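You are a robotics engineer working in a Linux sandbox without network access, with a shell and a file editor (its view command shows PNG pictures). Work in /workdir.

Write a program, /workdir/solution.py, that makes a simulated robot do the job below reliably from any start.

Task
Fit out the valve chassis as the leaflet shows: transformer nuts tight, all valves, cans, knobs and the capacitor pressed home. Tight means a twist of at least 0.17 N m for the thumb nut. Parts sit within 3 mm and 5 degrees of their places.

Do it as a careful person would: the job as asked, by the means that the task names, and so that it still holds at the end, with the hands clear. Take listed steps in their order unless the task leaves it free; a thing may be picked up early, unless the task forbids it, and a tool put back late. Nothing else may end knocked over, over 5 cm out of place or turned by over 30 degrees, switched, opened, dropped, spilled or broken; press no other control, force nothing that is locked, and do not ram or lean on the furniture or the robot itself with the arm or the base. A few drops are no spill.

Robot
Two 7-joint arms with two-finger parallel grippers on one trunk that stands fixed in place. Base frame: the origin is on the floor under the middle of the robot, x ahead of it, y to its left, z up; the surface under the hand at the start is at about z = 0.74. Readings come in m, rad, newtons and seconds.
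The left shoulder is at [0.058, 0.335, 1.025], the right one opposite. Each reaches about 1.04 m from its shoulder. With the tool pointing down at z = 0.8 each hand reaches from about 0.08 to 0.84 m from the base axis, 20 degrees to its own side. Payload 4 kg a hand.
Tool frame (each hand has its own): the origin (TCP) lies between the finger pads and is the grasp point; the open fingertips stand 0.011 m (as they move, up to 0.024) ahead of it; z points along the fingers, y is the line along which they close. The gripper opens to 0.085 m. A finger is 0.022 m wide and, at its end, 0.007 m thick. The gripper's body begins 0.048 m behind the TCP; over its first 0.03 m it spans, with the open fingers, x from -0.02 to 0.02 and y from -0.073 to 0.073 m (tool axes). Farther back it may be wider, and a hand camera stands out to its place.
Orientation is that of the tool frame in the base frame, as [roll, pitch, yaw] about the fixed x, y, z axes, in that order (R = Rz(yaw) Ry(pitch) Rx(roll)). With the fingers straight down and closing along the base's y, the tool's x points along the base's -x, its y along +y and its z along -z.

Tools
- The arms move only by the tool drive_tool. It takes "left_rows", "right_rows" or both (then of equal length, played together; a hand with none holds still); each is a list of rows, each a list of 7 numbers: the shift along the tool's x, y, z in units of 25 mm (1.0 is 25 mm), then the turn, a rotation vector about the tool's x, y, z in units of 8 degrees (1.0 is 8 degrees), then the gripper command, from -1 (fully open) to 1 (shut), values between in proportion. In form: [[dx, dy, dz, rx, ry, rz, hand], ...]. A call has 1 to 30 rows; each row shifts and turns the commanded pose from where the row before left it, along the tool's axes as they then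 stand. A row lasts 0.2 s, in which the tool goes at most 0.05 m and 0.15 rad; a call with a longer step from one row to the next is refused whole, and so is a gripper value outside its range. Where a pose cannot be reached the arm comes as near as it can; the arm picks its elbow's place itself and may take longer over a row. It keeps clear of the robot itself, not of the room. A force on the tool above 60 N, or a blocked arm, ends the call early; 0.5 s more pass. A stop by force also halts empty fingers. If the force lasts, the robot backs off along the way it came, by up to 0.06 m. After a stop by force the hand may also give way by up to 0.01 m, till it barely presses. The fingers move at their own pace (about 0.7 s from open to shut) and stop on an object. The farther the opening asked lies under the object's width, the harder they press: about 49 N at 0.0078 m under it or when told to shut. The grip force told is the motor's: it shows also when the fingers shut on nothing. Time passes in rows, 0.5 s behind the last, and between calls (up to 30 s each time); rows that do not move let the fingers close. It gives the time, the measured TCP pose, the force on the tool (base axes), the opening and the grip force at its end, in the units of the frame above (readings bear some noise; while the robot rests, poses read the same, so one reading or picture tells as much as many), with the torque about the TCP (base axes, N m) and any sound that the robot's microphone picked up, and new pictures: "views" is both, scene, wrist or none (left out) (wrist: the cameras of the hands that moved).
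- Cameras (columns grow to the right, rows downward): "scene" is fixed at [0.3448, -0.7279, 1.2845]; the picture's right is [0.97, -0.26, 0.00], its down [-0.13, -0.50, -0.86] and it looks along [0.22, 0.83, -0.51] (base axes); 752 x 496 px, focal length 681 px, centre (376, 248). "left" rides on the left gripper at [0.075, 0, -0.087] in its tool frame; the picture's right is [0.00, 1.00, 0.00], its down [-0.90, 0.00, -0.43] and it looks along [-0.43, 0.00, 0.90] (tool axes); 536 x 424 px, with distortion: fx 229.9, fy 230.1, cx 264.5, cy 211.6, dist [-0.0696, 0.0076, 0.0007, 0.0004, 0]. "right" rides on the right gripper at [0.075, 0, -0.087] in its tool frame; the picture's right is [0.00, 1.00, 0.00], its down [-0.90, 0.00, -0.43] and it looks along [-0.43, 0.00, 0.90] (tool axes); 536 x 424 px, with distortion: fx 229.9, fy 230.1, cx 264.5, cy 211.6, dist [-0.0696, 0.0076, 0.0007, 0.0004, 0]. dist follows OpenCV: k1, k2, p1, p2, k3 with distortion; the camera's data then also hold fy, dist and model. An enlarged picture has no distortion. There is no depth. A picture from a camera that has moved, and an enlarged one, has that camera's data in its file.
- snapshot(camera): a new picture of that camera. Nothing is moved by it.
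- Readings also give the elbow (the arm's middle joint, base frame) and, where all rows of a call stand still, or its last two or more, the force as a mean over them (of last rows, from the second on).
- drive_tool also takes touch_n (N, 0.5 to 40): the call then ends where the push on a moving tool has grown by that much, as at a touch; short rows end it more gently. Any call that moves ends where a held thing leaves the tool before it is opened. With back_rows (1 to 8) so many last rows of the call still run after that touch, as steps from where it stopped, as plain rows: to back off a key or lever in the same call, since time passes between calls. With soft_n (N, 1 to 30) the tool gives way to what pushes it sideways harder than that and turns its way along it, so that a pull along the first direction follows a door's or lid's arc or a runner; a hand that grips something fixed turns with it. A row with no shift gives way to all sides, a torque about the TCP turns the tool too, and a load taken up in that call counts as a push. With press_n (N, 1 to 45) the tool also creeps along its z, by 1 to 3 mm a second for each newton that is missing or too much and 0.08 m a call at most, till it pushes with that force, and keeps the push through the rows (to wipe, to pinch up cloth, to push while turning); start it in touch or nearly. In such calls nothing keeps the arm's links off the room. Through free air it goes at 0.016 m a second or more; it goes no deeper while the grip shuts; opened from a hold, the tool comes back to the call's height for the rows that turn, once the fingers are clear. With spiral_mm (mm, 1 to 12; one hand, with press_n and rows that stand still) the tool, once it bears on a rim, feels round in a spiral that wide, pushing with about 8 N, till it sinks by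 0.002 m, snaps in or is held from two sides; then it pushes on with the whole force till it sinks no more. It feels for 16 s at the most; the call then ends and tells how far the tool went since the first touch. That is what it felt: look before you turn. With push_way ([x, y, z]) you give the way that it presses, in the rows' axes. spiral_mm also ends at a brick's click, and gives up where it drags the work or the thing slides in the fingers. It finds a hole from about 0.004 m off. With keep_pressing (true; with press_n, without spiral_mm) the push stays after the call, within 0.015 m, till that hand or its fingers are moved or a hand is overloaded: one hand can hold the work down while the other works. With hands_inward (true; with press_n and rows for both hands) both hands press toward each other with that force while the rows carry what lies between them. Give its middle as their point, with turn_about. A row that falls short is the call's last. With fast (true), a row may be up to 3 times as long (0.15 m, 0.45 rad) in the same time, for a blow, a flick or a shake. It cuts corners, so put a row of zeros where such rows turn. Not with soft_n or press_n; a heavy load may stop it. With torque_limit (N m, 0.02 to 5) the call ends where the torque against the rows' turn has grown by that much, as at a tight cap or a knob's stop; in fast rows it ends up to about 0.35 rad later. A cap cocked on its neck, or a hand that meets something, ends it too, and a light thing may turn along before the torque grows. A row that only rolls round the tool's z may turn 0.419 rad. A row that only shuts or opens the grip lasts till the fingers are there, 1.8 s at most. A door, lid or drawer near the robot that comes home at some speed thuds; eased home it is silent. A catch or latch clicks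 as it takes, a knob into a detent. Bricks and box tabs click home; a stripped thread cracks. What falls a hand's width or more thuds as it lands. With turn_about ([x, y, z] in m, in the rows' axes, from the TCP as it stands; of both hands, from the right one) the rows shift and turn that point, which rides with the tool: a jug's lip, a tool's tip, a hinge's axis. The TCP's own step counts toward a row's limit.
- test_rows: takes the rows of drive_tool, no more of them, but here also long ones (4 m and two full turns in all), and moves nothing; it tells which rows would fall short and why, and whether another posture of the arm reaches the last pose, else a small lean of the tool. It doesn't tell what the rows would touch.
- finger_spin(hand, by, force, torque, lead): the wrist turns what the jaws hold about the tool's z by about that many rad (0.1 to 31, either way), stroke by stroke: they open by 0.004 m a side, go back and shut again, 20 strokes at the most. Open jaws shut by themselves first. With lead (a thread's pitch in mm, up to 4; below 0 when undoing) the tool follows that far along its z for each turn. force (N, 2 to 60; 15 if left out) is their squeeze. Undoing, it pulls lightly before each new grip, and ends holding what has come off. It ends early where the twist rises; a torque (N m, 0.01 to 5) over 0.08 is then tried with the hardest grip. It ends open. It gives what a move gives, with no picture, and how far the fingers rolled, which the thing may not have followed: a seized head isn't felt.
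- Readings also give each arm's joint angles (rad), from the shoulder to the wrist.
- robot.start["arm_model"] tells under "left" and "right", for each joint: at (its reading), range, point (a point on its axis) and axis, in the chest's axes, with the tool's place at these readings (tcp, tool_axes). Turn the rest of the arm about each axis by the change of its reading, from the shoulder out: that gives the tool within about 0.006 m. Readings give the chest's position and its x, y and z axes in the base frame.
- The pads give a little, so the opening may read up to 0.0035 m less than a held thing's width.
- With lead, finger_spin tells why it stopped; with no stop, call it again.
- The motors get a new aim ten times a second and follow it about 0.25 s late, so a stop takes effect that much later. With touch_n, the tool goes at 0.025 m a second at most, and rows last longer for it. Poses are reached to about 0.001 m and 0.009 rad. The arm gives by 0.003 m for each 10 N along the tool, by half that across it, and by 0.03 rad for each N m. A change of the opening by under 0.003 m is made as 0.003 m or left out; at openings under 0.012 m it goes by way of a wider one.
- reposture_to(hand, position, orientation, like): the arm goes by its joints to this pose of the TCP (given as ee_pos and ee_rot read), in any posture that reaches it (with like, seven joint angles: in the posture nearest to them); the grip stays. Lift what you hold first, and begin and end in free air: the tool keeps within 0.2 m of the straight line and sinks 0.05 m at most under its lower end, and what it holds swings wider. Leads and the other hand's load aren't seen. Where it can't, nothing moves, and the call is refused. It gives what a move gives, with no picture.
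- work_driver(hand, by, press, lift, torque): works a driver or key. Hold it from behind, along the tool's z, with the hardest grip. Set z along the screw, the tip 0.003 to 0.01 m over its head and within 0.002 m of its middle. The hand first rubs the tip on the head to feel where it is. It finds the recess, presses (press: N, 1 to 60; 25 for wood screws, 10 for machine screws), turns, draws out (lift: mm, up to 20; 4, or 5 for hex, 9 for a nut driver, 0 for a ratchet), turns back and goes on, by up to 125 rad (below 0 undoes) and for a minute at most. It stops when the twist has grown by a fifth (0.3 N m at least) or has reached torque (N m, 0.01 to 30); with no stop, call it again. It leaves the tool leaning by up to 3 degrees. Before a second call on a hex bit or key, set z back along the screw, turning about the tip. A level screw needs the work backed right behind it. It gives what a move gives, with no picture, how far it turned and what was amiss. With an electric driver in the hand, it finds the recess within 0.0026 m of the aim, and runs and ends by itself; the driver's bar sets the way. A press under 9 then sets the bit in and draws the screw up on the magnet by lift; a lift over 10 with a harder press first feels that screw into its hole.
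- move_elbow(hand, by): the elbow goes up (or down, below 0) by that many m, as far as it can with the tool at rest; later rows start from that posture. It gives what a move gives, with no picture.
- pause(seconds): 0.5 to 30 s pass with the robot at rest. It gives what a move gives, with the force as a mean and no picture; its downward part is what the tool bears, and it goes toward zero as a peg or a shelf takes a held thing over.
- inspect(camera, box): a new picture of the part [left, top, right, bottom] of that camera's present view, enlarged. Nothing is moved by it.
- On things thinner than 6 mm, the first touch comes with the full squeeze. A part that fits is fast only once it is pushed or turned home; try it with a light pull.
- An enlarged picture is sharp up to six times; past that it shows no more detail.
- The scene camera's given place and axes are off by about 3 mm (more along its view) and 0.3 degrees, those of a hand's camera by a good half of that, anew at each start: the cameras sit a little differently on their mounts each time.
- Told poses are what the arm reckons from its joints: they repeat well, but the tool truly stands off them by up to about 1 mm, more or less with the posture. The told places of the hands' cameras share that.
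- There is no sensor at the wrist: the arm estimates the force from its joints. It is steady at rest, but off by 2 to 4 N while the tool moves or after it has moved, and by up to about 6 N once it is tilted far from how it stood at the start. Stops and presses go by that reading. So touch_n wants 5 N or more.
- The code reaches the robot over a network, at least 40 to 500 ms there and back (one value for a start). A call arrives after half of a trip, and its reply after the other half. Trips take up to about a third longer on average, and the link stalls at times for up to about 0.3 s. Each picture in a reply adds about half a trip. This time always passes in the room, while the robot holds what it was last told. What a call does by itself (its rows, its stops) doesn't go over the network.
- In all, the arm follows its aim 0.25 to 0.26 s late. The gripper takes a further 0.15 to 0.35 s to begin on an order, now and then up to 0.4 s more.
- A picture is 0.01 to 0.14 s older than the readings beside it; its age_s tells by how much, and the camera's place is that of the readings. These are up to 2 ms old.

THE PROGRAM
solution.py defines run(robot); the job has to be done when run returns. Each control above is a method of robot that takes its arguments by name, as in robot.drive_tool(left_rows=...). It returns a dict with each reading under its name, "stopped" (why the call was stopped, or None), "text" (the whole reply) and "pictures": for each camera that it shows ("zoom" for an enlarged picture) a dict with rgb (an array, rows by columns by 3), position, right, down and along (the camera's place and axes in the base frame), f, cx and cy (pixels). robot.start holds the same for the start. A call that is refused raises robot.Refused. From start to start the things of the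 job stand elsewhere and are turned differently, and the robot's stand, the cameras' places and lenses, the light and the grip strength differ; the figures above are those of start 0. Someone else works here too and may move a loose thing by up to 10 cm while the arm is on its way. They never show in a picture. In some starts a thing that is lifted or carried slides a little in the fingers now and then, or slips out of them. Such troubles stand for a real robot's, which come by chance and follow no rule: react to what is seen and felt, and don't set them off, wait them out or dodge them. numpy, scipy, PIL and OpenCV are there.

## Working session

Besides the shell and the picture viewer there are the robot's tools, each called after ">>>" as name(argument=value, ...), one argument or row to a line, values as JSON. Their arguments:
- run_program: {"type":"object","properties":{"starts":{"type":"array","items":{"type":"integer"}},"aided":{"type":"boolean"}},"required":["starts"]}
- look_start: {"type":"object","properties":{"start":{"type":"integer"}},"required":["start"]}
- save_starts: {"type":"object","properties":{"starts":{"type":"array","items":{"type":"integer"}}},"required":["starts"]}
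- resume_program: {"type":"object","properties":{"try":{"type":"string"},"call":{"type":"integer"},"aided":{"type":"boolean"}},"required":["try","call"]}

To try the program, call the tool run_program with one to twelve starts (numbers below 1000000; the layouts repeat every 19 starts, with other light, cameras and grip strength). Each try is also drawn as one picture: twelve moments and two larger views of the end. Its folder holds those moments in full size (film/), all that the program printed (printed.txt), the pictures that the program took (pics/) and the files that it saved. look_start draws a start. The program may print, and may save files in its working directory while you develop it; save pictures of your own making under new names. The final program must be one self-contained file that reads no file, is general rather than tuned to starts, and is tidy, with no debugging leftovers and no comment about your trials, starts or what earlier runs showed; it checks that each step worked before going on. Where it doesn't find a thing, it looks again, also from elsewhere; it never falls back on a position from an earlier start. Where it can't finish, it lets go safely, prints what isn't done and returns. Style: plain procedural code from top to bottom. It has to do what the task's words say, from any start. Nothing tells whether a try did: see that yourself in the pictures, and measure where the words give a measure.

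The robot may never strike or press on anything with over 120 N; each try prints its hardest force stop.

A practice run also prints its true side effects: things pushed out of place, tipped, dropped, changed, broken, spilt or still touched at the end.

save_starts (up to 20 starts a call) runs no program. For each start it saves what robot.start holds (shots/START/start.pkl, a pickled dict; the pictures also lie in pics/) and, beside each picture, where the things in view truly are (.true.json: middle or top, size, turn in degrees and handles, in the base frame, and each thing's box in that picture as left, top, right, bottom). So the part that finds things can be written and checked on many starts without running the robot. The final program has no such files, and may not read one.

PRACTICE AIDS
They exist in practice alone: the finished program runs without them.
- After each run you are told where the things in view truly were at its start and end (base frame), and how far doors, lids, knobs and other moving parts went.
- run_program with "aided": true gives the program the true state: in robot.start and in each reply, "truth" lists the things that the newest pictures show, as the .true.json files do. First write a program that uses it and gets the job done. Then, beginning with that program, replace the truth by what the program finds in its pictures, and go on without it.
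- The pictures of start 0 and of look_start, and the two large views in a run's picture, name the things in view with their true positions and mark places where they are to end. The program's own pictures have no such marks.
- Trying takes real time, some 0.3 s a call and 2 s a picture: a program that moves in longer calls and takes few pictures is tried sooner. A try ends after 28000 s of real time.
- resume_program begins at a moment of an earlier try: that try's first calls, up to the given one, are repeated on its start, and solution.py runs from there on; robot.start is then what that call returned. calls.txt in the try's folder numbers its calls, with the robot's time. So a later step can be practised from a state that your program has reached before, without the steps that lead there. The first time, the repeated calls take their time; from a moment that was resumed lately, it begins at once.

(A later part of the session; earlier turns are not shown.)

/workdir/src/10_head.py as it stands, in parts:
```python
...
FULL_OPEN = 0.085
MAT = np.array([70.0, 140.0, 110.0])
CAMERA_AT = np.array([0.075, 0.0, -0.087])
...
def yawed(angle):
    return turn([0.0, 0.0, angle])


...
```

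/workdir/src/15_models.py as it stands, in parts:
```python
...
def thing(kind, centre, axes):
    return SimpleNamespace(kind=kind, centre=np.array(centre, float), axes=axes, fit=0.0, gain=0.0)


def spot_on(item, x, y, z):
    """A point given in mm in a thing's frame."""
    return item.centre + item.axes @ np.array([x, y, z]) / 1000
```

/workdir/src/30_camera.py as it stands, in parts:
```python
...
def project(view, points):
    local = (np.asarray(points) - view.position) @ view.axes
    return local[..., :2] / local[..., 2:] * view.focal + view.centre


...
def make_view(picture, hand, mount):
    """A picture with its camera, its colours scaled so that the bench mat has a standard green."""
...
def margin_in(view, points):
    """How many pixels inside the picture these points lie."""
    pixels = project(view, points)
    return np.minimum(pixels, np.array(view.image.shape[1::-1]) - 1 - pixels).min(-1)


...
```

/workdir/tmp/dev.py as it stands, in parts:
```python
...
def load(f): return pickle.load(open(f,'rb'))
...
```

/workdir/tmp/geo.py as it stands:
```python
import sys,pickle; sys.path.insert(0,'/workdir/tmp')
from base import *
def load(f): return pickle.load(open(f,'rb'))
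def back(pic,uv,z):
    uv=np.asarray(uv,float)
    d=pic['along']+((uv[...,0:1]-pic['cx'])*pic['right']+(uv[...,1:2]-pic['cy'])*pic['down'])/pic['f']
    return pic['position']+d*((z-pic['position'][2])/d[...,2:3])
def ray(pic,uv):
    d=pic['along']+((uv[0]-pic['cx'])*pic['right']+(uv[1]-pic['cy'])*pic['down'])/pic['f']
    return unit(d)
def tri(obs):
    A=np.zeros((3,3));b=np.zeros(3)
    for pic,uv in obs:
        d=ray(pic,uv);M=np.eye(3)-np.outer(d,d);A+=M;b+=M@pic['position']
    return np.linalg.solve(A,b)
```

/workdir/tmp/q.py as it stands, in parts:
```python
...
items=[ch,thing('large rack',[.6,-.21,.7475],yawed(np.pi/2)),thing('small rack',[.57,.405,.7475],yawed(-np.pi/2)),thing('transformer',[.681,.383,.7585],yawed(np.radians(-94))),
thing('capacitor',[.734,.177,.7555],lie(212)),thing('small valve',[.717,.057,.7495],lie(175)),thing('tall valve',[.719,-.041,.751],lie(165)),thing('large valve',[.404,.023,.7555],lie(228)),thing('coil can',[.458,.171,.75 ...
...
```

```bash
cd /workdir && cat src/20_arm.py src/30_camera.py && cat tmp/dev.py && ls src exp tmp data runs; nproc; free -g
```

```text
# ---------------------------------------------------------------- arms

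def pose_of(job, hand):
    return np.array(job.now[hand + "_ee_pos"]), Rotation.from_euler("xyz", job.now[hand + "_ee_rot"]).as_matrix()


def posture(job, hand, position, axes, elbow=None):
    """Stretch, wrist bend, wrist roll and elbow of an arm at a pose; the elbow is uppermost unless given."""
    shoulder = job.shoulder[hand]
    wrist = position - WRIST_BACK * axes[:, 2]
    stretch = np.linalg.norm(wrist - shoulder)
    if elbow is None:
        line = (wrist - shoulder) / stretch
        span = np.clip(stretch, 0.12, UPPER_ARM + FOREARM - 1e-4)
        along = (UPPER_ARM ** 2 - FOREARM ** 2 + span ** 2) / (2 * span)
        elbow = shoulder + along * line + np.sqrt(UPPER_ARM ** 2 - along ** 2) * unit(UP - line * line[2])
    forearm = axes.T @ unit(wrist - elbow)
    return stretch, np.arccos(np.clip(forearm[2], -1, 1)), np.arctan2(-forearm[1], forearm[0]), elbow


def strain(job, hand, position, axes):
    """0 for an easy pose, growing toward the arm's limits; above 1 the pose is not to be used."""
    stretch, bend, roll, _ = posture(job, hand, position, axes)
    return max(0.0, (stretch - 0.68) / (MAX_STRETCH - 0.68), (0.36 - stretch) / 0.06, (bend - 1.7) / 0.25,
               (0.7 - bend) / 0.35, (abs(roll) - 2.4) / 0.45)


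def path_between(job, hand, start, goal, roll=None):
    """Poses, a row apart, from start to goal, turning the way round that the wrist allows."""
    (p0, axes0), (p1, axes1) = start, goal
    lean = swing(axes0[:, 2], axes1[:, 2])
    twist = turn_vector((turn(lean) @ axes0).T @ axes1)[2]
    wrist0, wrist1 = p0 - WRIST_BACK * axes0[:, 2], p1 - WRIST_BACK * axes1[:, 2]

    def at(share, twist):
        axes = turn(lean * share) @ axes0 @ yawed(twist * share)
        return wrist0 + (wrist1 - wrist0) * share + WRIST_BACK * axes[:, 2], axes

    rolls = np.unwrap([posture(job, hand, *at(share, twist))[2] for share in np.linspace(0, 1, 9)])
    if roll is not None:
        rolls += 2 * np.pi * np.round((roll - rolls[0]) / (2 * np.pi))
    if abs(twist) > 0.2 or np.linalg.norm(p1 - p0) > 0.15:
        twist -= 2 * np.pi * np.round(rolls[-1] / (2 * np.pi))
    length = np.linalg.norm(wrist1 - wrist0) + WRIST_BACK * np.linalg.norm(lean)
    count = int(np.ceil(max(length / 0.047, np.hypot(np.linalg.norm(lean), twist) / 0.14, 1)))
    return [at((i + 1) / count, twist) for i in range(count)]


def wrist_roll(job, hand):
    return SIDE[hand] * job.now[hand + "_joint angles"][6]


def rows_along(start, poses, opening):
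    grip = float(np.clip(1 - 2 * opening / FULL_OPEN, -1, 1))
    rows = []
    position, axes = start
    for next_position, next_axes in poses:
        shift = axes.T @ (next_position - position) / 0.025
        spin = turn_vector(axes.T @ next_axes) / np.radians(8)
        rows.append([float(value) for value in (*shift, *spin, grip)])
        position, axes = next_position, next_axes
    return rows


def drive(job, paths, **options):
    """Run one hand, or both together, through lists of poses. Tells why they stopped early, if they did."""
    count = max(len(poses) for poses in paths.values())
    paths = {hand: poses + poses[-1:] * (count - len(poses)) for hand, poses in paths.items()}
    rows = {hand: rows_along(job.aim[hand], poses, job.opening[hand]) for hand, poses in paths.items()}
    for first in range(0, count, 30):
        job.now = job.robot.drive_tool(**{hand + "_rows": rows[hand][first:first + 30] for hand in paths},
                                       views="none", **options)
        if job.now["stopped"]:
            break
    for hand, poses in paths.items():
        job.aim[hand] = pose_of(job, hand) if job.now["stopped"] or "press_n" in options else poses[-1]
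    return job.now["stopped"]


def glide(job, hand, position, axes=None, step=0.04, **options):
    """A short straight move."""
    p0, axes0 = job.aim[hand]
    spin = np.zeros(3) if axes is None else turn_vector(axes @ axes0.T)
    count = int(np.ceil(max(np.linalg.norm(position - p0) / step, np.linalg.norm(spin) / 0.13, 1)))
    shares = np.arange(1, count + 1) / count
    return drive(job, {hand: [(p0 + (position - p0) * s, turn(spin * s) @ axes0) for s in shares]}, **options)


def set_grip(job, hand, opening):
    job.opening[hand] = opening
    drive(job, {hand: [job.aim[hand]]})
    return job.now[hand + "_width"]


# ---------------------------------------------------------------- pictures

def project(view, points):
    local = (np.asarray(points) - view.position) @ view.axes
    return local[..., :2] / local[..., 2:] * view.focal + view.centre


def back_project(view, pixels, height):
    """Where the rays through these pixels meet a level plane."""
    pixels = np.asarray(pixels, float)
    rays = np.concatenate([(pixels - view.centre) / view.focal, np.ones(pixels.shape[:-1] + (1,))], -1) @ view.axes.T
    return view.position + rays * ((height - view.position[2]) / rays[..., 2:])


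def remount(view, mount):
    """Set a view's camera by the measured error of its mount."""
    view.position = view.told_position + view.told_axes @ mount[:3]
    view.axes = view.told_axes @ turn(mount[3:])
    return view


def make_view(picture, hand, mount):
    """A picture with its camera, its colours scaled so that the bench mat has a standard green."""
    rgb = picture["rgb"].astype(np.float32)
    sample = cv2.blur(rgb, (5, 5))[::4, ::4]
    red, green, blue = np.moveaxis(sample, -1, 0)
    mat = (green > 1.3 * red) & (green > blue) & (green > 40)
    if mat.mean() > 0.04:
        mat &= green >= np.median(green[mat])
        rgb = rgb * (MAT / np.median(sample[mat], axis=0)).astype(np.float32)
    told = np.column_stack([picture["right"], picture["down"], picture["along"]])
    view = SimpleNamespace(hand=hand, rgb=rgb, image=features(cv2.GaussianBlur(rgb, (0, 0), 0.7)), focal=picture["f"],
                           centre=np.array([picture["cx"], picture["cy"]]) - 0.5,
                           told_position=np.array(picture["position"]), told_axes=Rotation.from_matrix(told).as_matrix())
    return remount(view, mount)


def margin_in(view, points):
    """How many pixels inside the picture these points lie."""
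    pixels = project(view, points)
    return np.minimum(pixels, np.array(view.image.shape[1::-1]) - 1 - pixels).min(-1)


def top_view(view, spot, half, scale):
    """The picture redrawn as if its camera looked straight down: at the height of `spot` it is a map of `scale` px/m."""
    def lens(camera):
        return np.array([[camera.focal, 0, camera.centre[0]], [0, camera.focal, camera.centre[1]], [0, 0, 1]])

    size = 2 * np.round(np.broadcast_to(half, 2) * scale).astype(int) + 1
    top = SimpleNamespace(position=view.position, axes=np.diag([1.0, -1.0, -1.0]), focal=scale * (view.position[2] - spot[2]),
                          centre=size // 2 - (spot - view.position)[:2] * [scale, -scale])
    warp = lens(view) @ view.axes.T @ top.axes @ np.linalg.inv(lens(top))
    shrink = view.focal / top.focal
    source = cv2.GaussianBlur(view.image, (0, 0), 0.4 * shrink) if shrink > 1.5 else view.image
    flags = cv2.INTER_LINEAR | cv2.WARP_INVERSE_MAP
    top.image = cv2.warpPerspective(source, warp, tuple(size.tolist()), flags=flags)
    top.seen = cv2.warpPerspective(np.ones(source.shape[:2], np.float32), warp, tuple(size.tolist()), flags=flags) > 0.99
    return top


def draw(view, canvas, item):
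    """Paint a thing as the camera would see it; the fourth channel marks its outline."""
    model = SHAPES[item.kind]
    pixels = np.round(8 * project(view, item.centre + model.points @ item.axes.T)).astype(np.int32)
    eye = (view.position - item.centre) @ item.axes[:, 2]
    distance = np.maximum(model.points[:, 0, 2] - eye, eye - model.points[:, -1, 2])
    for i in np.argsort(-distance - model.behind, kind="stable"):
        cv2.fillConvexPoly(canvas, cv2.convexHull(pixels[i]), model.colours[i], shift=3)


def render(view, items):
    """What a top view would show of these things on the bare mat."""
    rows, columns = view.image.shape[:2]
    fine = SimpleNamespace(position=view.position, axes=view.axes, focal=2 * view.focal, centre=2 * view.centre + 0.5)
    canvas = np.zeros((2 * rows, 2 * columns, 4), np.float32)
    for item in sorted(items, key=lambda item: (item.kind in PARTS, -np.linalg.norm(item.centre - view.position))):
        draw(fine, canvas, item)
    return cv2.resize(canvas, (columns, rows), interpolation=cv2.INTER_AREA)


def template(view, item):
    """A thing alone as a top view would show it, and the pixel of that small picture's corner."""
    pixels = project(view, item.centre + SHAPES[item.kind].points.reshape(-1, 3) @ item.axes.T)
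    corner = np.floor(pixels.min(0)).astype(int)
    columns, rows = np.ceil(pixels.max(0)).astype(int) - corner + 1
    window = SimpleNamespace(position=view.position, axes=view.axes, focal=view.focal, centre=view.centre - corner,
                             image=np.empty((rows, columns)))
    return render(window, [item]), corner


def set_background(top, items):
    """Prepare a top view for matching, given the things already known to be there."""
    top.known = render(top, items)[..., :3]
    image = np.where(top.seen[..., None], top.image, top.known)
    top.rest = ((image - top.known) ** 2).sum(-1)
    top.stack = np.dstack([2 * image, top.rest - (image ** 2).sum(-1)])
    return top


def match(top, item, reach):
    """Slide a thing by up to `reach` to where it explains most of a top view. Its fit is 1 at best and 0 at useless."""
    picture, corner = template(top, item)
    rows, columns = picture.shape[:2]
    span = int(np.ceil(reach * top.focal / (top.position[2] - item.centre[2])))
    low = np.maximum(corner - span, 0)
    window = top.stack[low[1]:max(corner[1] + rows + span, 0), low[0]:max(corner[0] + columns + span, 0)]
    found = thing(item.kind, item.centre, item.axes)
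    if window.shape[0] < rows + 2 or window.shape[1] < columns + 2:
        return found
    gains = cv2.matchTemplate(window, picture, cv2.TM_CCORR) - (picture[..., :3] ** 2).sum()
    y, x = np.add(np.unravel_index(gains[1:-1, 1:-1].argmax(), np.subtract(gains.shape, 2)), 1)
    fraction = [np.clip((a - c) / min(2 * (a - 2 * b + c), -1e-6), -0.5, 0.5) for a, b, c in (gains[y, x - 1:x + 2], gains[y - 1:y + 2, x])]
    left, upper = low + (x, y)
    contrast = picture[..., :3] - top.known[upper:upper + rows, left:left + columns] * picture[..., 3:]
    found.centre = back_project(top, project(top, item.centre) + low + (x, y) + fraction - corner, item.centre[2])
    found.fit = float(gains[y, x] / ((contrast ** 2).sum() + 1e-6))
    found.gain = float(gains[y, x]) * ((top.position[2] - item.centre[2]) / top.focal * 1000) ** 2
    return found

import sys,pickle,glob,time
import numpy as np
for f in sorted(glob.glob('/workdir/src/*.py')): exec(compile(open(f).read(),f,'exec'))
np.set_printoptions(suppress=True,linewidth=200,precision=4)
def load(f): return pickle.load(open(f,'rb'))
def survey_views(i):
    d=load(f'/workdir/data/survey{i}.pkl')
    return [make_view(p,p['hand'],np.zeros(6)) for p in d['pics']],d['truth']
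def unfeat(F):
    F=F[...,:3]+np.array([10*(70-140)/350,10*(110-140)/350,1.4*np.log(350)])
    tot=np.exp(F[...,2]/1.4);a=F[...,0]*tot/10;b=F[...,1]*tot/10;g=(tot-30-a-b)/3
    return np.clip(np.stack([g+a,g,g+b],-1),0,255).astype(np.uint8)
def show(im,f='/workdir/tmp/m.png'): cv2.imwrite(f,np.ascontiguousarray(im[:,:,::-1]))
def grid(L,n):
    h=max(a.shape[0] for a in L);w=max(a.shape[1] for a in L);o=np.zeros((h*((len(L)+n-1)//n),w*n,3),np.uint8)
    for i,a in enumerate(L): o[i//n*h:i//n*h+a.shape[0],i%n*w:i%n*w+a.shape[1]]=a
    return o
data:
survey0.pkl
survey1.pkl
survey10.pkl
survey11.pkl
survey12.pkl
survey13.pkl
survey14.pkl
survey15.pkl
survey16.pkl
survey17.pkl
survey18.pkl
survey2.pkl
survey3.pkl
survey4.pkl
survey5.pkl
survey6.pkl
survey7.pkl
survey8.pkl
survey9.pkl

exp:
e1.py
e2.py
e3.py
e4.py
e5.py
util.py

runs:
002_start0
003_start0
004_start0
005_start0
005_start1
005_start2
005_start3
006_start10
006_start11
006_start4
006_start5
006_start6
006_start7
006_start8
006_start9
007_start12
007_start13
007_start14
007_start15
007_start16
007_start17
007_start18
008_start0
009_start0
010_start2
011_start21
012_start40
012_start59
012_start78
012_start97

src:
10_head.py
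15_models.py
20_arm.py
30_camera.py

tmp:
a.png
b.png
base.py
crop.py
dev.py
fit.pkl
fitch.py
geo.py
m.png
m0.png
m1.png
m2.png
mont.py
mosaic.py
q.py
truth.py
2
               total        used        free      shared  buff/cache   available
Mem:               3           0           3           0           0           3
Swap:              0           0           0
```

```bash
cd /workdir && cat exp/util.py exp/e5.py; cat tmp/fitch.py; cat tmp/mosaic.py; cat tmp/mont.py; ls runs/004_start0 | head -60; ls shots/0 shots/0/pics
```

```text
import pickle,os,time
T0=time.time()
np.set_printoptions(suppress=True,linewidth=200,precision=4)
def mkjob(robot):
    s=robot.start
    job=SimpleNamespace(robot=robot,now=s,opening={h:(s[h+'_width'] if s[h+'_grip_force']<5 else 0) for h in HANDS},shoulder={'left':np.array([.058,.335,1.025]),'right':np.array([.058,-.335,1.025])})
    job.aim={h:pose_of(job,h) for h in HANDS};return job
def rep(job,h,tag='',p=None,R=None):
    r=job.now;q,Q=pose_of(job,h)
    print(tag,h,'t',r['time_s'],'real',round(time.time()-T0),'p',q,*(() if p is None else ('err',np.round((q-p)*1000,1),np.round(turn_vector(Q@R.T)*1000,1))),'F',r[h+'_force'],'w',r[h+'_width'],r[h+'_grip_force'],(r['stopped'] or '')[-150:], {k:r[k] for k in r if k not in BASE and 'allow' not in k and 'stopped' not in k and OTHER[h]+'_mean' not in k})
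BASE={'stopped','text','time_s','truth','pictures','chest position','chest axes'}|{h+k for h in HANDS for k in ('_ee_pos','_ee_rot','_force','_wrist_torque','_width','_grip_force','_joint angles','_elbow')}
def go(job,h,p,R,w=None,tag='go'):
    if w is not None: job.opening[h]=w
    p=np.array(p,float)
    drive(job,{h:path_between(job,h,job.aim[h],(p,R),wrist_roll(job,h))});rep(job,h,tag,p,R)
def save(r,name):
    for k,p in r['pictures'].items():
        cv2.imwrite(name+'.png',p['rgb'][:,:,::-1]);pickle.dump(p,open(name+'.pkl','wb'))
def gl(job,h,p,R=None,tag='gl',**kw):
    p=np.array(p,float);glide(job,h,p,R,**kw);rep(job,h,tag,p,job.aim[h][1] if R is None else R)
def grip(job,h,w):
    set_grip(job,h,w);rep(job,h,'grip')
def still(job,h,n=3,tag='still',**kw):
    drive(job,{h:[job.aim[h]]*n},**kw);rep(job,h,tag)
def scene_zoom(job,P,name,half=55):
    s=job.robot.start['pictures']['scene'] if not hasattr(job,'sc') else job.sc
    d=np.array(P)-s['position'];u=s['cx']+s['f']*(d@s['right'])/(d@s['along']);v=s['cy']+s['f']*(d@s['down'])/(d@s['along'])
    save(job.robot.inspect(camera='scene',box=[int(u-half*1.5),int(v-half),int(u+half*1.5),int(v+half)]),name)
def other_look(job,h,P,name,dist=.16,az=None,el=.35):
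    az=-SIDE[h]*np.pi/2 if az is None else az
    d=heading(az)*np.cos(el)-UP*np.sin(el)
    R=tool_axes(UP,d);go(job,h,np.array(P)-d*dist-R@CAMERA_AT,R,.085,'look')
    save(job.robot.inspect(camera=h,box=[200,50,330,153]),name)
C=np.array([.59,.1,.74]);Rc=yawed(np.radians(-90))
ch=lambda *p:C+Rc@np.array(p)
def park(job,h): go(job,h,[.42,.4*SIDE[h],1.0],tool_axes(heading(0),-UP),tag='park')
def held(job,h): return job.now[h+'_width']>.01 and job.now[h+'_grip_force']>20
def transfer(job,g,c,top,L,r,sg,name):
    k=OTHER[g];a=heading(np.radians(top));c=np.array(c)
    R=tool_axes(-a,-UP);gp=c+a*(sg-L/2);gp[2]=.74+.0255
    go(job,g,gp+[0,0,.08],R,2*r+.014);gl(job,g,gp,R);grip(job,g,0);gl(job,g,gp+[0,0,.12],R)
    s=SIDE[k];H=np.array([.42,-.1*s,.92]);A=unit([0,s,1]);Z=unit([0,s,-1])
    if held(job,g): go(job,g,H-Z*(.0255-r),tool_axes(-A,Z))
    if not held(job,g): print('LOST');job.opening[g]=.04;park(job,g);return None
    save(job.robot.inspect(camera=g,box=[180,170,350,305]),name+'_giver')
    Rv=tool_axes(np.array([-1.,0,0]),-A)
    sr=max(sg+.015,L-.028)
    go(job,k,H+A*(L-sg+.05),Rv,2*r+.014);save(job.robot.inspect(camera=k,box=[180,120,350,255]),name+'_taker');gl(job,k,H+A*(sr-sg+.024),Rv);grip(job,k,0);grip(job,g,2*r+.02)
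    gl(job,g,H-Z*.08);park(job,g)
    return sr+.024
def insert(job,h,xy,off,yaw,name,z0=.056,press=25,top=None,**kw):
    if off is None: return
    R=tool_axes(heading(yaw),-UP)
    go(job,h,ch(*xy,.13+off),R)
    if not held(job,h): print('LOST');job.opening[h]=.04;park(job,h);return
    save(job.robot.inspect(camera=h,box=[180,150,350,285]),name+'_held')
    gl(job,h,ch(*xy,z0+.006+off),R);print(name,'tip zero at',off+.74)
    gl(job,h,ch(*xy,z0-.03+off),R,touch_n=6,step=.004)
    still(job,h,press_n=press,**kw)
    still(job,h,n=5,press_n=press+8)
    save(job.robot.inspect(camera=h,box=[180,150,350,285]),name+'_in')
    grip(job,h,job.now[h+'_width']+.012);gl(job,h,job.aim[h][0]+UP*.045)
    if top:
        grip(job,h,0);gl(job,h,ch(*xy,top+.0245+.004),R);gl(job,h,ch(*xy,top+.0245-.004),R,touch_n=6,step=.002);still(job,h,n=8,press_n=45);gl(job,h,job.aim[h][0]+UP*.045)
    park(job,h)
def flat(job,h,n,xy,name,z):
    R=tool_axes(heading(0),-UP)
    go(job,h,[*n,.85],R,.04);gl(job,h,[*n,.74+.0245+.004],R);grip(job,h,0);gl(job,h,[*n,.9],R)
    if held(job,h): go(job,h,ch(*xy,.16),R)
    if not held(job,h): print('LOST');return False
    gl(job,h,ch(*xy,z+.0285+.004),R);gl(job,h,ch(*xy,z-.02+.0285),R,touch_n=6,step=.002);return True
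def run(robot):
    job=mkjob(robot);h='left';k=int(os.getcwd().split('start')[-1])//19%4
    park(job,'right')
    if k==0:
        R=tool_axes(heading(np.radians(-4)),-UP)
        go(job,h,[.681,.383,.86],R,.075);gl(job,h,[.681,.383,.770],R);grip(job,h,0);gl(job,h,[.681,.383,.88],R)
        R=tool_axes(heading(0),-UP)
        go(job,h,ch(-.108,.026,.135),R);gl(job,h,ch(-.108,.026,.030+.040),R,touch_n=12,step=.004);grip(job,h,.07);gl(job,h,ch(-.108,.026,.2),R)
        if flat(job,h,[.4238,.2972],(-.108,0),'nut',.091):
            def roll(by,dz,**kw):
                n=int(np.ceil(abs(by)/.41));p,R=job.aim[h]
                drive(job,{h:[(p,R@yawed(by*(i+1)/n)) for i in range(n)]},**kw);rep(job,h,'roll');print(job.now[h+'_joint angles'],job.now[h+'_wrist_torque'])
            grip(job,h,.034);roll(-2.2,0)
            for i in range(4):
                grip(job,h,.0225);roll(5,0,press_n=4,torque_limit=.15);grip(job,h,.034);roll(-5,0)
            save(robot.inspect(camera=h,box=[200,200,330,303]),'nut_mid')
            for i in range(3):
                job.now=robot.finger_spin(hand=h,by=20,force=15,torque=.25,lead=.8);rep(job,h,'spin');print(job.now['stopped'])
                if job.now['stopped']: break
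            job.aim[h]=pose_of(job,h);job.opening[h]=.04;save(robot.inspect(camera=h,box=[200,200,330,303]),'nut_end')
            gl(job,h,ch(-.108,0,.2),None)
    if k==1:
        off=transfer(job,'right',[.414,-.037,.749],212,.051,.0095,.010,'small');insert(job,'left',(.04,-.002),off,0,'small',top=.0985)
        off=transfer(job,'right',[.4,-.341,.753],30,.059,.013,.014,'scr');insert(job,'left',(.04,-.002),off,0,'scr',z0=.075,top=.11)
        if flat(job,h,[.547,.592],(.02,-.057),'knob',.0605):
            still(job,h,press_n=25,spiral_mm=3);still(job,h,n=5,press_n=33);grip(job,h,.04);gl(job,h,ch(.02,-.057,.2),None)
        park(job,h);other_look(job,'right',ch(.04,-.02,.07),'side',dist=.2,az=1.,el=.5)
    if k==2:
        off=transfer(job,'right',[.404,.023,.755],228,.089,.0155,.036,'large');insert(job,'left',(-.038,.052),off,0,'large',spiral_mm=4,top=.1365)
        off=transfer(job,'left',[.458,.171,.753],-93,.056,.013,.014,'coil');insert(job,'right',(.08,-.002),off,np.pi/2,'coil',top=.1035)
    if k==3:
        off=transfer(job,'right',[.414,-.037,.749],212,.051,.0095,.010,'small');insert(job,'left',(.0425,-.001),off,0,'small',spiral_mm=4)
        off=transfer(job,'right',[.4,-.341,.753],30,.059,.013,.014,'scr');insert(job,'left',(.0415,-.001),off,0,'scr',z0=.075,top=.11)
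        if flat(job,h,[.547,.592],(.02,-.057),'knob',.0605):
            still(job,h,n=5,press_n=25);still(job,h,n=5,press_n=33);grip(job,h,.04);gl(job,h,ch(.02,-.057,.2),None)
        park(job,h);other_look(job,'right',ch(.04,-.02,.07),'side',dist=.2,az=1.,el=.5)
import sys; sys.path.insert(0,'/workdir/tmp')
from geo import *
from scipy.optimize import least_squares
from scipy.ndimage import map_coordinates,gaussian_filter
np.set_printoptions(precision=4,suppress=True,linewidth=150)
d='/workdir/runs/004_start0/'
pics=[load(d+f'c{k}{s}.pkl') for k in range(4) for s in ('','_0','_1','_2')]
rings={'w1':[-.040,-.001,.054,.0102],'o1':[0,-.001,.054,.0135],'w2':[.04,-.001,.054,.0102],'o2':[.08,-.001,.054,.0135],'w3':[.12,-.001,.054,.0102],
'b1':[.02,.053,.054,.0115],'b2':[.07,.053,.054,.0115],'b3':[.12,.053,.054,.0115],'big':[-.038,.053,.054,.0165],'cap':[-.108,-.053,.054,.0165]}
N=list(rings)
def adj(p,m):
    q=dict(p);A=np.array([p['right'],p['down'],p['along']]).T
    q['position']=p['position']+A@m[:3];A=A@rotv(m[3:6]);q['right'],q['down'],q['along']=A.T;return q
Rc=rz(np.radians(-25));C=np.array([.501,.113,.74])
# per view pose from hand-picked ring centres in the rectified views
pk=[[(304,224),(405,225),(505,224),(604,225),(706,224),(455,89),(581,89),(707,89),(310,89),(134,354)],
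[(1094,222),(1196,222),(1296,222),(1397,222),None,(1246,87),(1371,87),None,(1102,86),(924,352)],
[(293,683),(394,683),(494,683),(595,683),(695,683),(444,548),(569,548),(694,548),(299,548),(122,814)],
[(1106,682),(1207,682),(1308,682),(1410,682),(1512,682),(1258,545),(1385,545),(1512,545),(1111,546),None]]
M=[]
for k in range(4):
    p=pics[4*k];X=[];U=[]
    for n,q in zip(N,pk[k]):
        if q is None: continue
        a=np.array([(q[0]%800)*.0004-.16,.09-(q[1]%450)*.0004,.054]);U.append(project(p,C+Rc@a));X.append(C+Rc@rings[n][:3])
    r=least_squares(lambda m:np.r_[(project(adj(p,m),np.array(X))-U).ravel(),m[:3]*100,m[3:]*100],np.zeros(6),x_scale=1e-3);M.append(r.x);print(r.x)
x=np.r_[np.ravel(M),np.array([rings[n] for n in N]).ravel()];x0=x.copy()
th=np.linspace(0,2*np.pi,60,endpoint=False)
def circ(g,th): return C+(np.array([g[0],g[1],g[2]])+g[3]*np.c_[np.cos(th),np.sin(th),0*th])@Rc.T
ims=[gaussian_filter(p['rgb'].astype(float),(0.7,0.7,0)) for p in pics]
def cams(x): return [adj(p,x[6*(i//4):6*(i//4)+6]) for i,p in enumerate(pics)]
for it,rng in enumerate((.001,.0007,.0005,.0005)):
    obs=[]
    for i,q in enumerate(cams(x)):
        for j in range(len(N)):
            g=x[24+4*j:28+4*j];uv=project(q,circ(g,th));n=project(q,circ(g+[0,0,0,rng],th))-uv
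            ok=(uv[:,0]>8)&(uv[:,0]<528)&(uv[:,1]>8)&(uv[:,1]<(375 if i%4==0 else 413))
            if ok.sum()<30: continue
            s=np.linspace(-1,1,41);pts=uv[:,None]+s[None,:,None]*n[:,None]
            v=np.stack([map_coordinates(ims[i][...,c],[pts[...,1]-0.5,pts[...,0]-0.5],order=3,mode='nearest') for c in range(3)],-1)
            gr=np.linalg.norm(np.gradient(v,axis=1),axis=-1);k=gr.argmax(1);ok&=(k>0)&(k<40)
            e=pts[np.arange(len(th)),k]
            obs.append((i,j,th[ok],e[ok],n[ok]/np.linalg.norm(n[ok],axis=1)[:,None]))
    def res(x):
        Q=cams(x);G=x[24:].reshape(-1,4)
        return np.concatenate([((project(Q[i],circ(G[j],t))-e)*n).sum(1)*900/Q[i]['f'] for i,j,t,e,n in obs]+[x[:24]*100,1e5*(G[[0,4],:3]-x0[24:].reshape(-1,4)[[0,4],:3]).ravel(),1e5*(G[[5],2]-.054)])
    r=least_squares(res,x,loss='soft_l1',x_scale=1e-3);x=r.x;print(np.median(abs(r.fun)));
print(x[:24].reshape(4,6))
for j,n in enumerate(N): print(n,x[24+4*j:28+4*j])
Q=cams(x);pickle.dump(Q,open('/workdir/tmp/fit.pkl','wb'))
import sys; sys.path.insert(0,'/workdir/tmp')
from geo import *
def mosaic(pics,z=0.752,res=0.001,x0=.27,x1=1.0,y0=-.6,y1=.72):
    Y,X=np.meshgrid(np.arange(y1,y0,-res),np.arange(x1,x0,-res))
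    P=np.stack([X,Y,0*X+z],-1);out=np.zeros(X.shape+(3,),np.uint8);best=np.full(X.shape,9.)
    for p in pics:
        uv=project(p,P).astype(np.float32)-.5
        h,w=p['rgb'].shape[:2]
        ok=(uv[...,0]>0)&(uv[...,0]<w-1)&(uv[...,1]>0)&(uv[...,1]<h-1)
        d=np.hypot(X-p['position'][0],Y-p['position'][1]);ok&=d<best
        im=cv2.remap(p['rgb'],uv[...,0],uv[...,1],cv2.INTER_LINEAR)
        out[ok]=im[ok];best[ok]=d[ok]
    return out
if __name__=='__main__':
    L=[]
    for i in map(int,sys.argv[2:]):
        m=mosaic(load(f'/workdir/data/survey{i}.pkl')['pics'],res=.0017)[:,:,::-1].copy();cv2.putText(m,str(i),(10,30),0,1,(255,255,255),2);L.append(m)
    if len(L)%2: L.append(0*L[0])
    cv2.imwrite(sys.argv[1],np.vstack([np.hstack(L[i:i+2]) for i in range(0,len(L),2)]))
import sys
from PIL import Image
# mont.py out cols [-r] files
out=sys.argv[1]; cols=int(sys.argv[2]); fs=sys.argv[3:]
rot=False
if fs[0]=='-r': rot=True; fs=fs[1:]
sc=1
if fs[0].startswith('-s'): sc=float(fs[0][2:]); fs=fs[1:]
ims=[Image.open(f).convert('RGB') for f in fs]
if rot: ims=[i.rotate(180) for i in ims]
if sc!=1: ims=[i.resize((int(i.width*sc),int(i.height*sc)),Image.LANCZOS) for i in ims]
w=max(i.width for i in ims);h=max(i.height for i in ims)
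rows=(len(ims)+cols-1)//cols
im=Image.new('RGB',(w*cols,h*rows))
for j,i in enumerate(ims): im.paste(i,((j%cols)*w,(j//cols)*h))
im.save(out)
c0.pkl
c0.png
c0_0.pkl
c0_0.png
c0_1.pkl
c0_1.png
c0_2.pkl
c0_2.png
c1.pkl
c1.png
c1_0.pkl
c1_0.png
c1_1.pkl
c1_1.png
c1_2.pkl
c1_2.png
c2.pkl
c2.png
c2_0.pkl
c2_0.png
c2_1.pkl
c2_1.png
c2_2.pkl
c2_2.png
c3.pkl
c3.png
c3_0.pkl
c3_0.png
c3_1.pkl
c3_1.png
c3_2.pkl
c3_2.png
calls.txt
cap.pkl
cap.png
coil.pkl
coil.png
coil2.pkl
coil2.png
film
film.png
knob.pkl
knob.png
large.pkl
large.png
pics
printed.txt
rack.pkl
rack.png
rack2.pkl
rack2.png
scr.pkl
scr.png
small.pkl
small.png
solution.py
tall.pkl
tall.png
tr.pkl
tr.png
shots/0:
pics
start.pkl

shots/0/pics:
000_left.json
000_left.png
000_left.true.json
000_right.json
000_right.png
000_right.true.json
000_scene.json
000_scene.png
000_scene.true.json
```

View /workdir/start0/pics/000_scene.png

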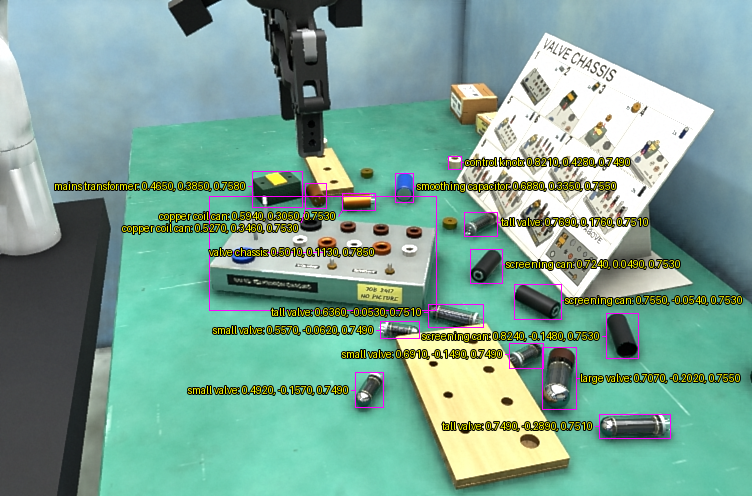

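```bash
cd /workdir && python3 tmp/mosaic.py tmp/m.png 2 6 15 17 && python3 -c "
import pickle
d=pickle.load(open('data/survey2.pkl','rb'))
print(d.keys()); p=d['pics'][0]; print({k:(v if k!='rgb' else v.shape) for k,v in p.items()})
for t in d['truth']: print(t)
"; cat tmp/q.py | head -40
```

```text
dict_keys(['pics', 'truth'])
{'position': array([ 0.3704, -0.4381,  1.101 ]), 'right': array([-4.e-04,  1.e+00, -2.e-04]), 'down': array([9.024e-01, 5.000e-04, 4.311e-01]), 'along': array([ 4.311e-01,  1.000e-04, -9.024e-01]), 'f': 427.0, 'cx': 269.3, 'cy': 367.0, 'age_s': 0.024, 'rgb': (421, 536, 3), 'hand': 'right', 'pose': (array([ 0.4451, -0.4386,  1.0131]), array([[-9.99999824e-01, -5.92653506e-04,  2.41415291e-07],
       [-5.92653555e-04,  9.99999741e-01, -4.07346327e-04],
       [ 0.00000000e+00, -4.07346399e-04, -9.99999917e-01]])), 'q': [-0.995, 0.429, -1.031, 1.649, 0.382, 1.283, 3.033]}
{'name': 'valve chassis', 'centre': [0.59, 0.1, 0.785], 'size': [0.3, 0.16, 0.091], 'yaw': -90.0, 'tilt': 0, 'foot_top_z': [0.74, 0.831]}
{'name': 'mains transformer', 'centre': [0.681, 0.383, 0.758], 'size': [0.052, 0.072, 0.037], 'yaw': -94.0, 'tilt': 0, 'foot_top_z': [0.74, 0.777]}
{'name': 'small valve', 'centre': [0.414, -0.037, 0.749], 'size': [0.019, 0.019, 0.051], 'yaw': 122.0, 'tilt': 91, 'foot_top_z': [0.736, 0.762]}
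{'name': 'small valve', 'centre': [0.717, 0.057, 0.749], 'size': [0.019, 0.019, 0.051], 'yaw': 85.0, 'tilt': 91, 'foot_top_z': [0.736, 0.762]}
{'name': 'small valve', 'centre': [0.721, -0.113, 0.749], 'size': [0.019, 0.019, 0.051], 'yaw': 119.0, 'tilt': 91, 'foot_top_z': [0.736, 0.762]}
{'name': 'tall valve', 'centre': [0.719, -0.041, 0.751], 'size': [0.022, 0.022, 0.073], 'yaw': 75.0, 'tilt': 91, 'foot_top_z': [0.736, 0.765]}
{'name': 'tall valve', 'centre': [0.64, -0.393, 0.751], 'size': [0.022, 0.022, 0.073], 'yaw': -79.0, 'tilt': 91, 'foot_top_z': [0.736, 0.765]}
{'name': 'tall valve', 'centre': [0.746, -0.206, 0.751], 'size': [0.022, 0.022, 0.073], 'yaw': 93.0, 'tilt': 91, 'foot_top_z': [0.736, 0.765]}
{'name': 'large valve', 'centre': [0.404, 0.023, 0.755], 'size': [0.031, 0.031, 0.089], 'yaw': 138.0, 'tilt': 91, 'foot_top_z': [0.734, 0.776]}
{'name': 'copper coil can', 'centre': [0.656, 0.458, 0.753], 'size': [0.026, 0.026, 0.056], 'yaw': -173.0, 'tilt': 90, 'foot_top_z': [0.74, 0.766]}
{'name': 'copper coil can', 'centre': [0.458, 0.171, 0.753], 'size': [0.026, 0.026, 0.056], 'yaw': 87.0, 'tilt': 90, 'foot_top_z': [0.74, 0.766]}
{'name': 'smoothing capacitor', 'centre': [0.734, 0.177, 0.755], 'size': [0.031, 0.031, 0.065], 'yaw': 32.0, 'tilt': 90, 'foot_top_z': [0.74, 0.771]}
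{'name': 'screening can', 'centre': [0.4, -0.341, 0.753], 'size': [0.026, 0.026, 0.059], 'yaw': -150.0, 'tilt': 90, 'foot_top_z': [0.74, 0.766]}
{'name': 'screening can', 'centre': [0.825, -0.268, 0.753], 'size': [0.026, 0.026, 0.059], 'yaw': 0.0, 'tilt': 90, 'foot_top_z': [0.74, 0.766]}
{'name': 'screening can', 'centre': [0.81, -0.137, 0.753], 'size': [0.026, 0.026, 0.059], 'yaw': -41.0, 'tilt': 90, 'foot_top_z': [0.74, 0.766]}
{'name': 'control knob', 'centre': [0.547, 0.592, 0.749], 'size': [0.026, 0.026, 0.017], 'yaw': -58.0, 'tilt': 0, 'foot_top_z': [0.74, 0.757]}
exec(open('/workdir/tmp/dev.py').read())
V,T=survey_views(2)
ch=thing('chassis',[.59,.1,.74],yawed(-np.pi/2))
lie=lambda a:yawed(np.radians(a))@turn([0,np.pi/2,0])
items=[ch,thing('large rack',[.6,-.21,.7475],yawed(np.pi/2)),thing('small rack',[.57,.405,.7475],yawed(-np.pi/2)),thing('transformer',[.681,.383,.7585],yawed(np.radians(-94))),
thing('capacitor',[.734,.177,.7555],lie(212)),thing('small valve',[.717,.057,.7495],lie(175)),thing('tall valve',[.719,-.041,.751],lie(165)),thing('large valve',[.404,.023,.7555],lie(228)),thing('coil can',[.458,.171,.753],lie(-93)),thing('nut',[.424,.297,.7465],np.eye(3)),thing('knob',[.547,.592,.7485],np.eye(3)),thing('screening can',[.81,-.137,.753],lie(-41))]
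L=[]
for spot in ([.62,.0,.752],[.56,.42,.752],[.45,.1,.752],[.68,-.15,.752]):
    spot=np.array(spot);v=min(V,key=lambda v:np.linalg.norm(v.position-spot))
    t=top_view(v,spot,.19,1000);set_background(t,items);L+=[unfeat(t.image),unfeat(t.known)]
    for it in items:
        if np.linalg.norm(it.centre-spot)<.15 and it.kind in PARTS:
            t0=time.time();m=match(set_background(t,[i for i in items if i is not it]),it,.01);print(it.kind,(m.centre-it.centre)*1000,m.fit,m.gain,time.time()-t0)
show(grid(L,4))
```

View /workdir/tmp/m.png

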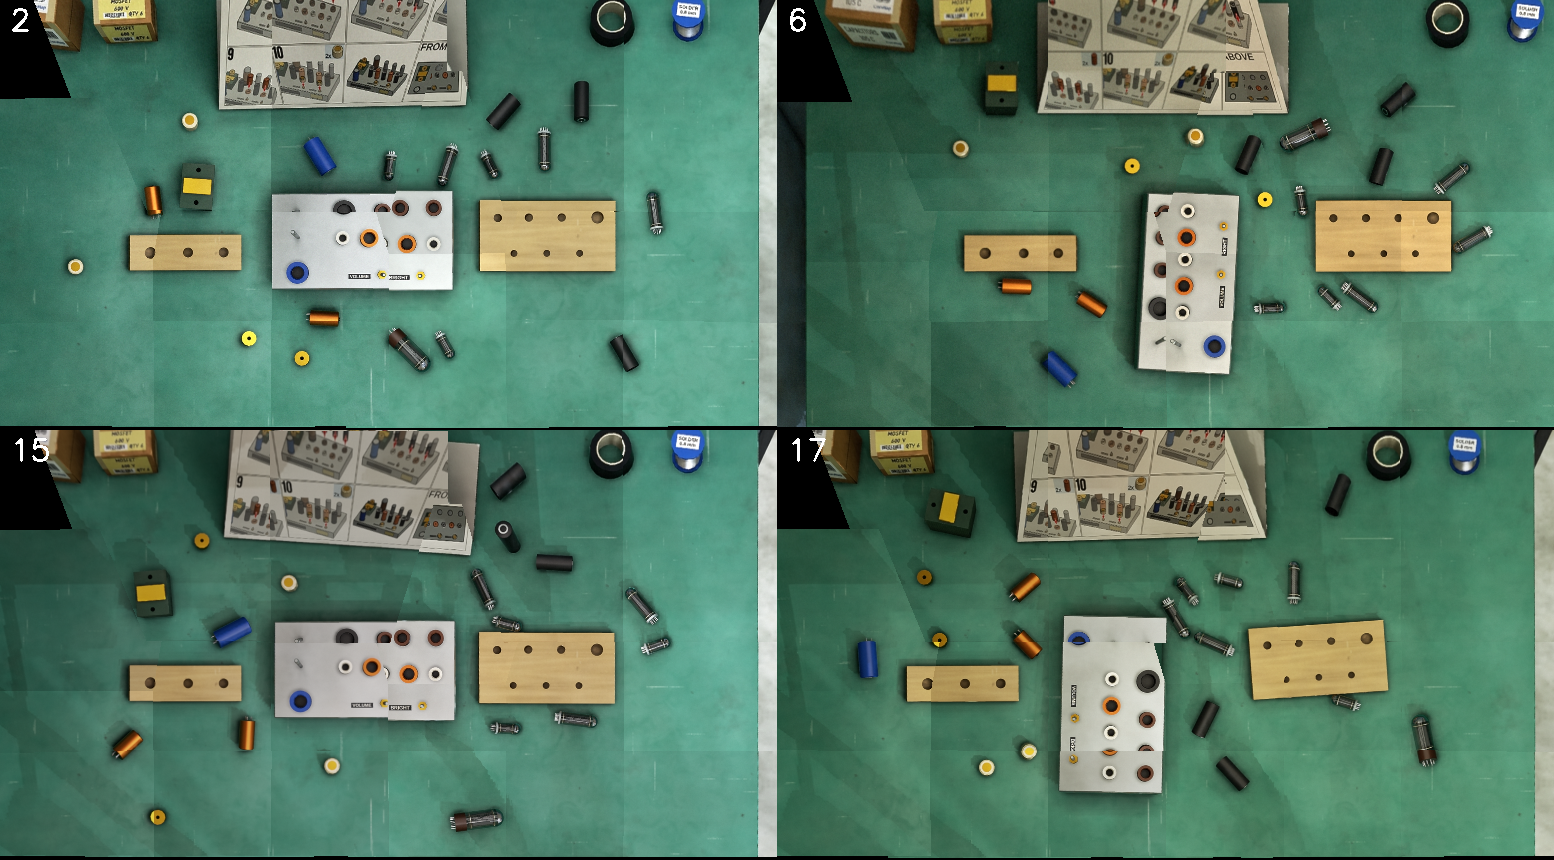

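```bash
cd /workdir && cat > tmp/q.py <<'E'
exec(open('/workdir/tmp/dev.py').read())
for i in range(19):
    d=load(f'/workdir/data/survey{i}.pkl');t=d['truth'][0];assert 'chassis' in t['name']
    ch=thing('chassis',[*t['centre'][:2],.74],yawed(np.radians(t['yaw'])))
    P=np.array([spot_on(ch,x,y,45) for x in np.arange(-130,140,10) for y in (-28,25)])
    out=[]
    for h in HANDS:
        ms=[];pl=[]
        for p in d['pics']:
            if p['hand']!=h: continue
            v=make_view(p,h,np.zeros(6));rgb=p['rgb'].astype(float);r,g,b=np.moveaxis(rgb,-1,0)
            m=(g>1.3*r)&(g>b)&(g>40);m&=g>=np.median(g[m]);mat=np.median(rgb[m],0);ms.append(mat)
            ok=margin_in(v,P)>3
            if ok.sum()>15:
                uv=project(v,P[ok]).round().astype(int);pl.append(np.median(rgb[uv[:,1],uv[:,0]],0)/mat)
        out.append(f"{h} mat {np.median(ms,0)} g {np.min(ms,0)[1]:.0f}-{np.max(ms,0)[1]:.0f} plate/mat {np.round(np.median(pl,0),2) if pl else None}")
    print(i,*out)
E
python3 tmp/q.py
```

```text
0 left mat [ 73. 131. 107.] g 120-142 plate/mat [2.73 1.55 1.82] right mat [ 86. 148. 122.] g 124-171 plate/mat [2.28 1.33 1.55]
1 left mat [ 86. 148. 124.] g 138-163 plate/mat [2.4  1.4  1.62] right mat [ 90. 159. 135.] g 129-174 plate/mat [1.97 1.15 1.32]
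2 left mat [ 79. 138. 118.] g 124-158 plate/mat [2.59 1.49 1.75] right mat [ 93. 163. 138.] g 134-172 plate/mat [2.38 1.39 1.62]
3 left mat [ 80. 134. 104.] g 116-146 plate/mat [2.75 1.6  1.96] right mat [ 87. 146. 115.] g 134-158 plate/mat [2.42 1.44 1.7 ]
4 left mat [ 72. 128. 110.] g 122-134 plate/mat [2.73 1.56 1.79] right mat [ 83. 156. 135.] g 132-171 plate/mat [2.19 1.28 1.47]
5 left mat [ 99. 171. 150.] g 134-179 plate/mat [2.58 1.49 1.73] right mat [122. 206. 182.] g 187-215 plate/mat [1.88 1.16 1.3 ]
6 left mat [ 66. 115.  91.] g 107-123 plate/mat [2.95 1.67 1.94] right mat [ 80. 136. 108.] g 120-158 plate/mat [2.48 1.46 1.67]
7 left mat [ 66. 113.  97.] g 99-120 plate/mat [2.74 1.62 1.87] right mat [ 79. 134. 113.] g 116-143 plate/mat None
8 left mat [ 95. 165. 143.] g 146-189 plate/mat [2.44 1.43 1.65] right mat [ 89. 160. 138.] g 137-166 plate/mat [2.33 1.35 1.55]
9 left mat [ 82. 142. 116.] g 129-151 plate/mat [2.63 1.49 1.71] right mat [ 79. 139. 119.] g 121-151 plate/mat [2.35 1.38 1.57]
10 left mat [ 77. 140. 118.] g 131-157 plate/mat [2.76 1.58 1.84] right mat [ 85. 138. 110.] g 114-152 plate/mat [2.31 1.37 1.59]
11 left mat [ 81. 137. 115.] g 123-155 plate/mat [2.42 1.45 1.68] right mat [ 96. 158. 138.] g 144-173 plate/mat [2.03 1.23 1.4 ]
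12 left mat [ 76. 133. 114.] g 114-143 plate/mat [2.56 1.47 1.72] right mat [ 84. 151. 132.] g 134-174 plate/mat [2.12 1.25 1.43]
13 left mat [ 83. 144. 121.] g 126-154 plate/mat [2.42 1.4  1.6 ] right mat [ 81. 149. 125.] g 131-179 plate/mat [2.36 1.37 1.58]
14 left mat [ 76. 125. 100.] g 114-141 plate/mat [2.82 1.64 1.95] right mat [ 76. 128. 104.] g 115-145 plate/mat [2.37 1.4  1.62]
15 left mat [ 72. 122. 104.] g 101-136 plate/mat [2.39 1.38 1.58] right mat [ 83. 143. 123.] g 121-168 plate/mat [2.38 1.36 1.59]
16 left mat [ 62. 109.  93.] g 89-116 plate/mat [2.64 1.5  1.7 ] right mat [ 63. 115.  96.] g 98-132 plate/mat None
17 left mat [ 74. 128. 101.] g 106-132 plate/mat [2.63 1.51 1.81] right mat [ 79. 139. 107.] g 125-149 plate/mat [2.06 1.2  1.37]
18 left mat [ 62. 108.  93.] g 97-119 plate/mat [2.96 1.67 1.92] right mat [ 68. 124. 108.] g 104-145 plate/mat [2.79 1.56 1.79]
```

```bash
cd /workdir
python3 - <<'E'
import re
p='/workdir/src/10_head.py';s=open(p).read()
s=s.replace("MAT = np.array([70.0, 140.0, 110.0])","MAT = np.array([80.0, 140.0, 118.0])");open(p,'w').write(s)
p='/workdir/tmp/dev.py';s=open(p).read()
s=s.replace("np.array([10*(70-140)/350,10*(110-140)/350,1.4*np.log(350)])","np.array([10*(80-140)/368,10*(118-140)/368,1.4*np.log(368)])");open(p,'w').write(s)
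E
python3 tmp/mont.py tmp/m.png 4 -s0.7 runs/004_start0/{tr,coil,cap,knob,small,tall,large,scr,rack,c0,c1_1,coil2}.png
```

```text
(no output)
```

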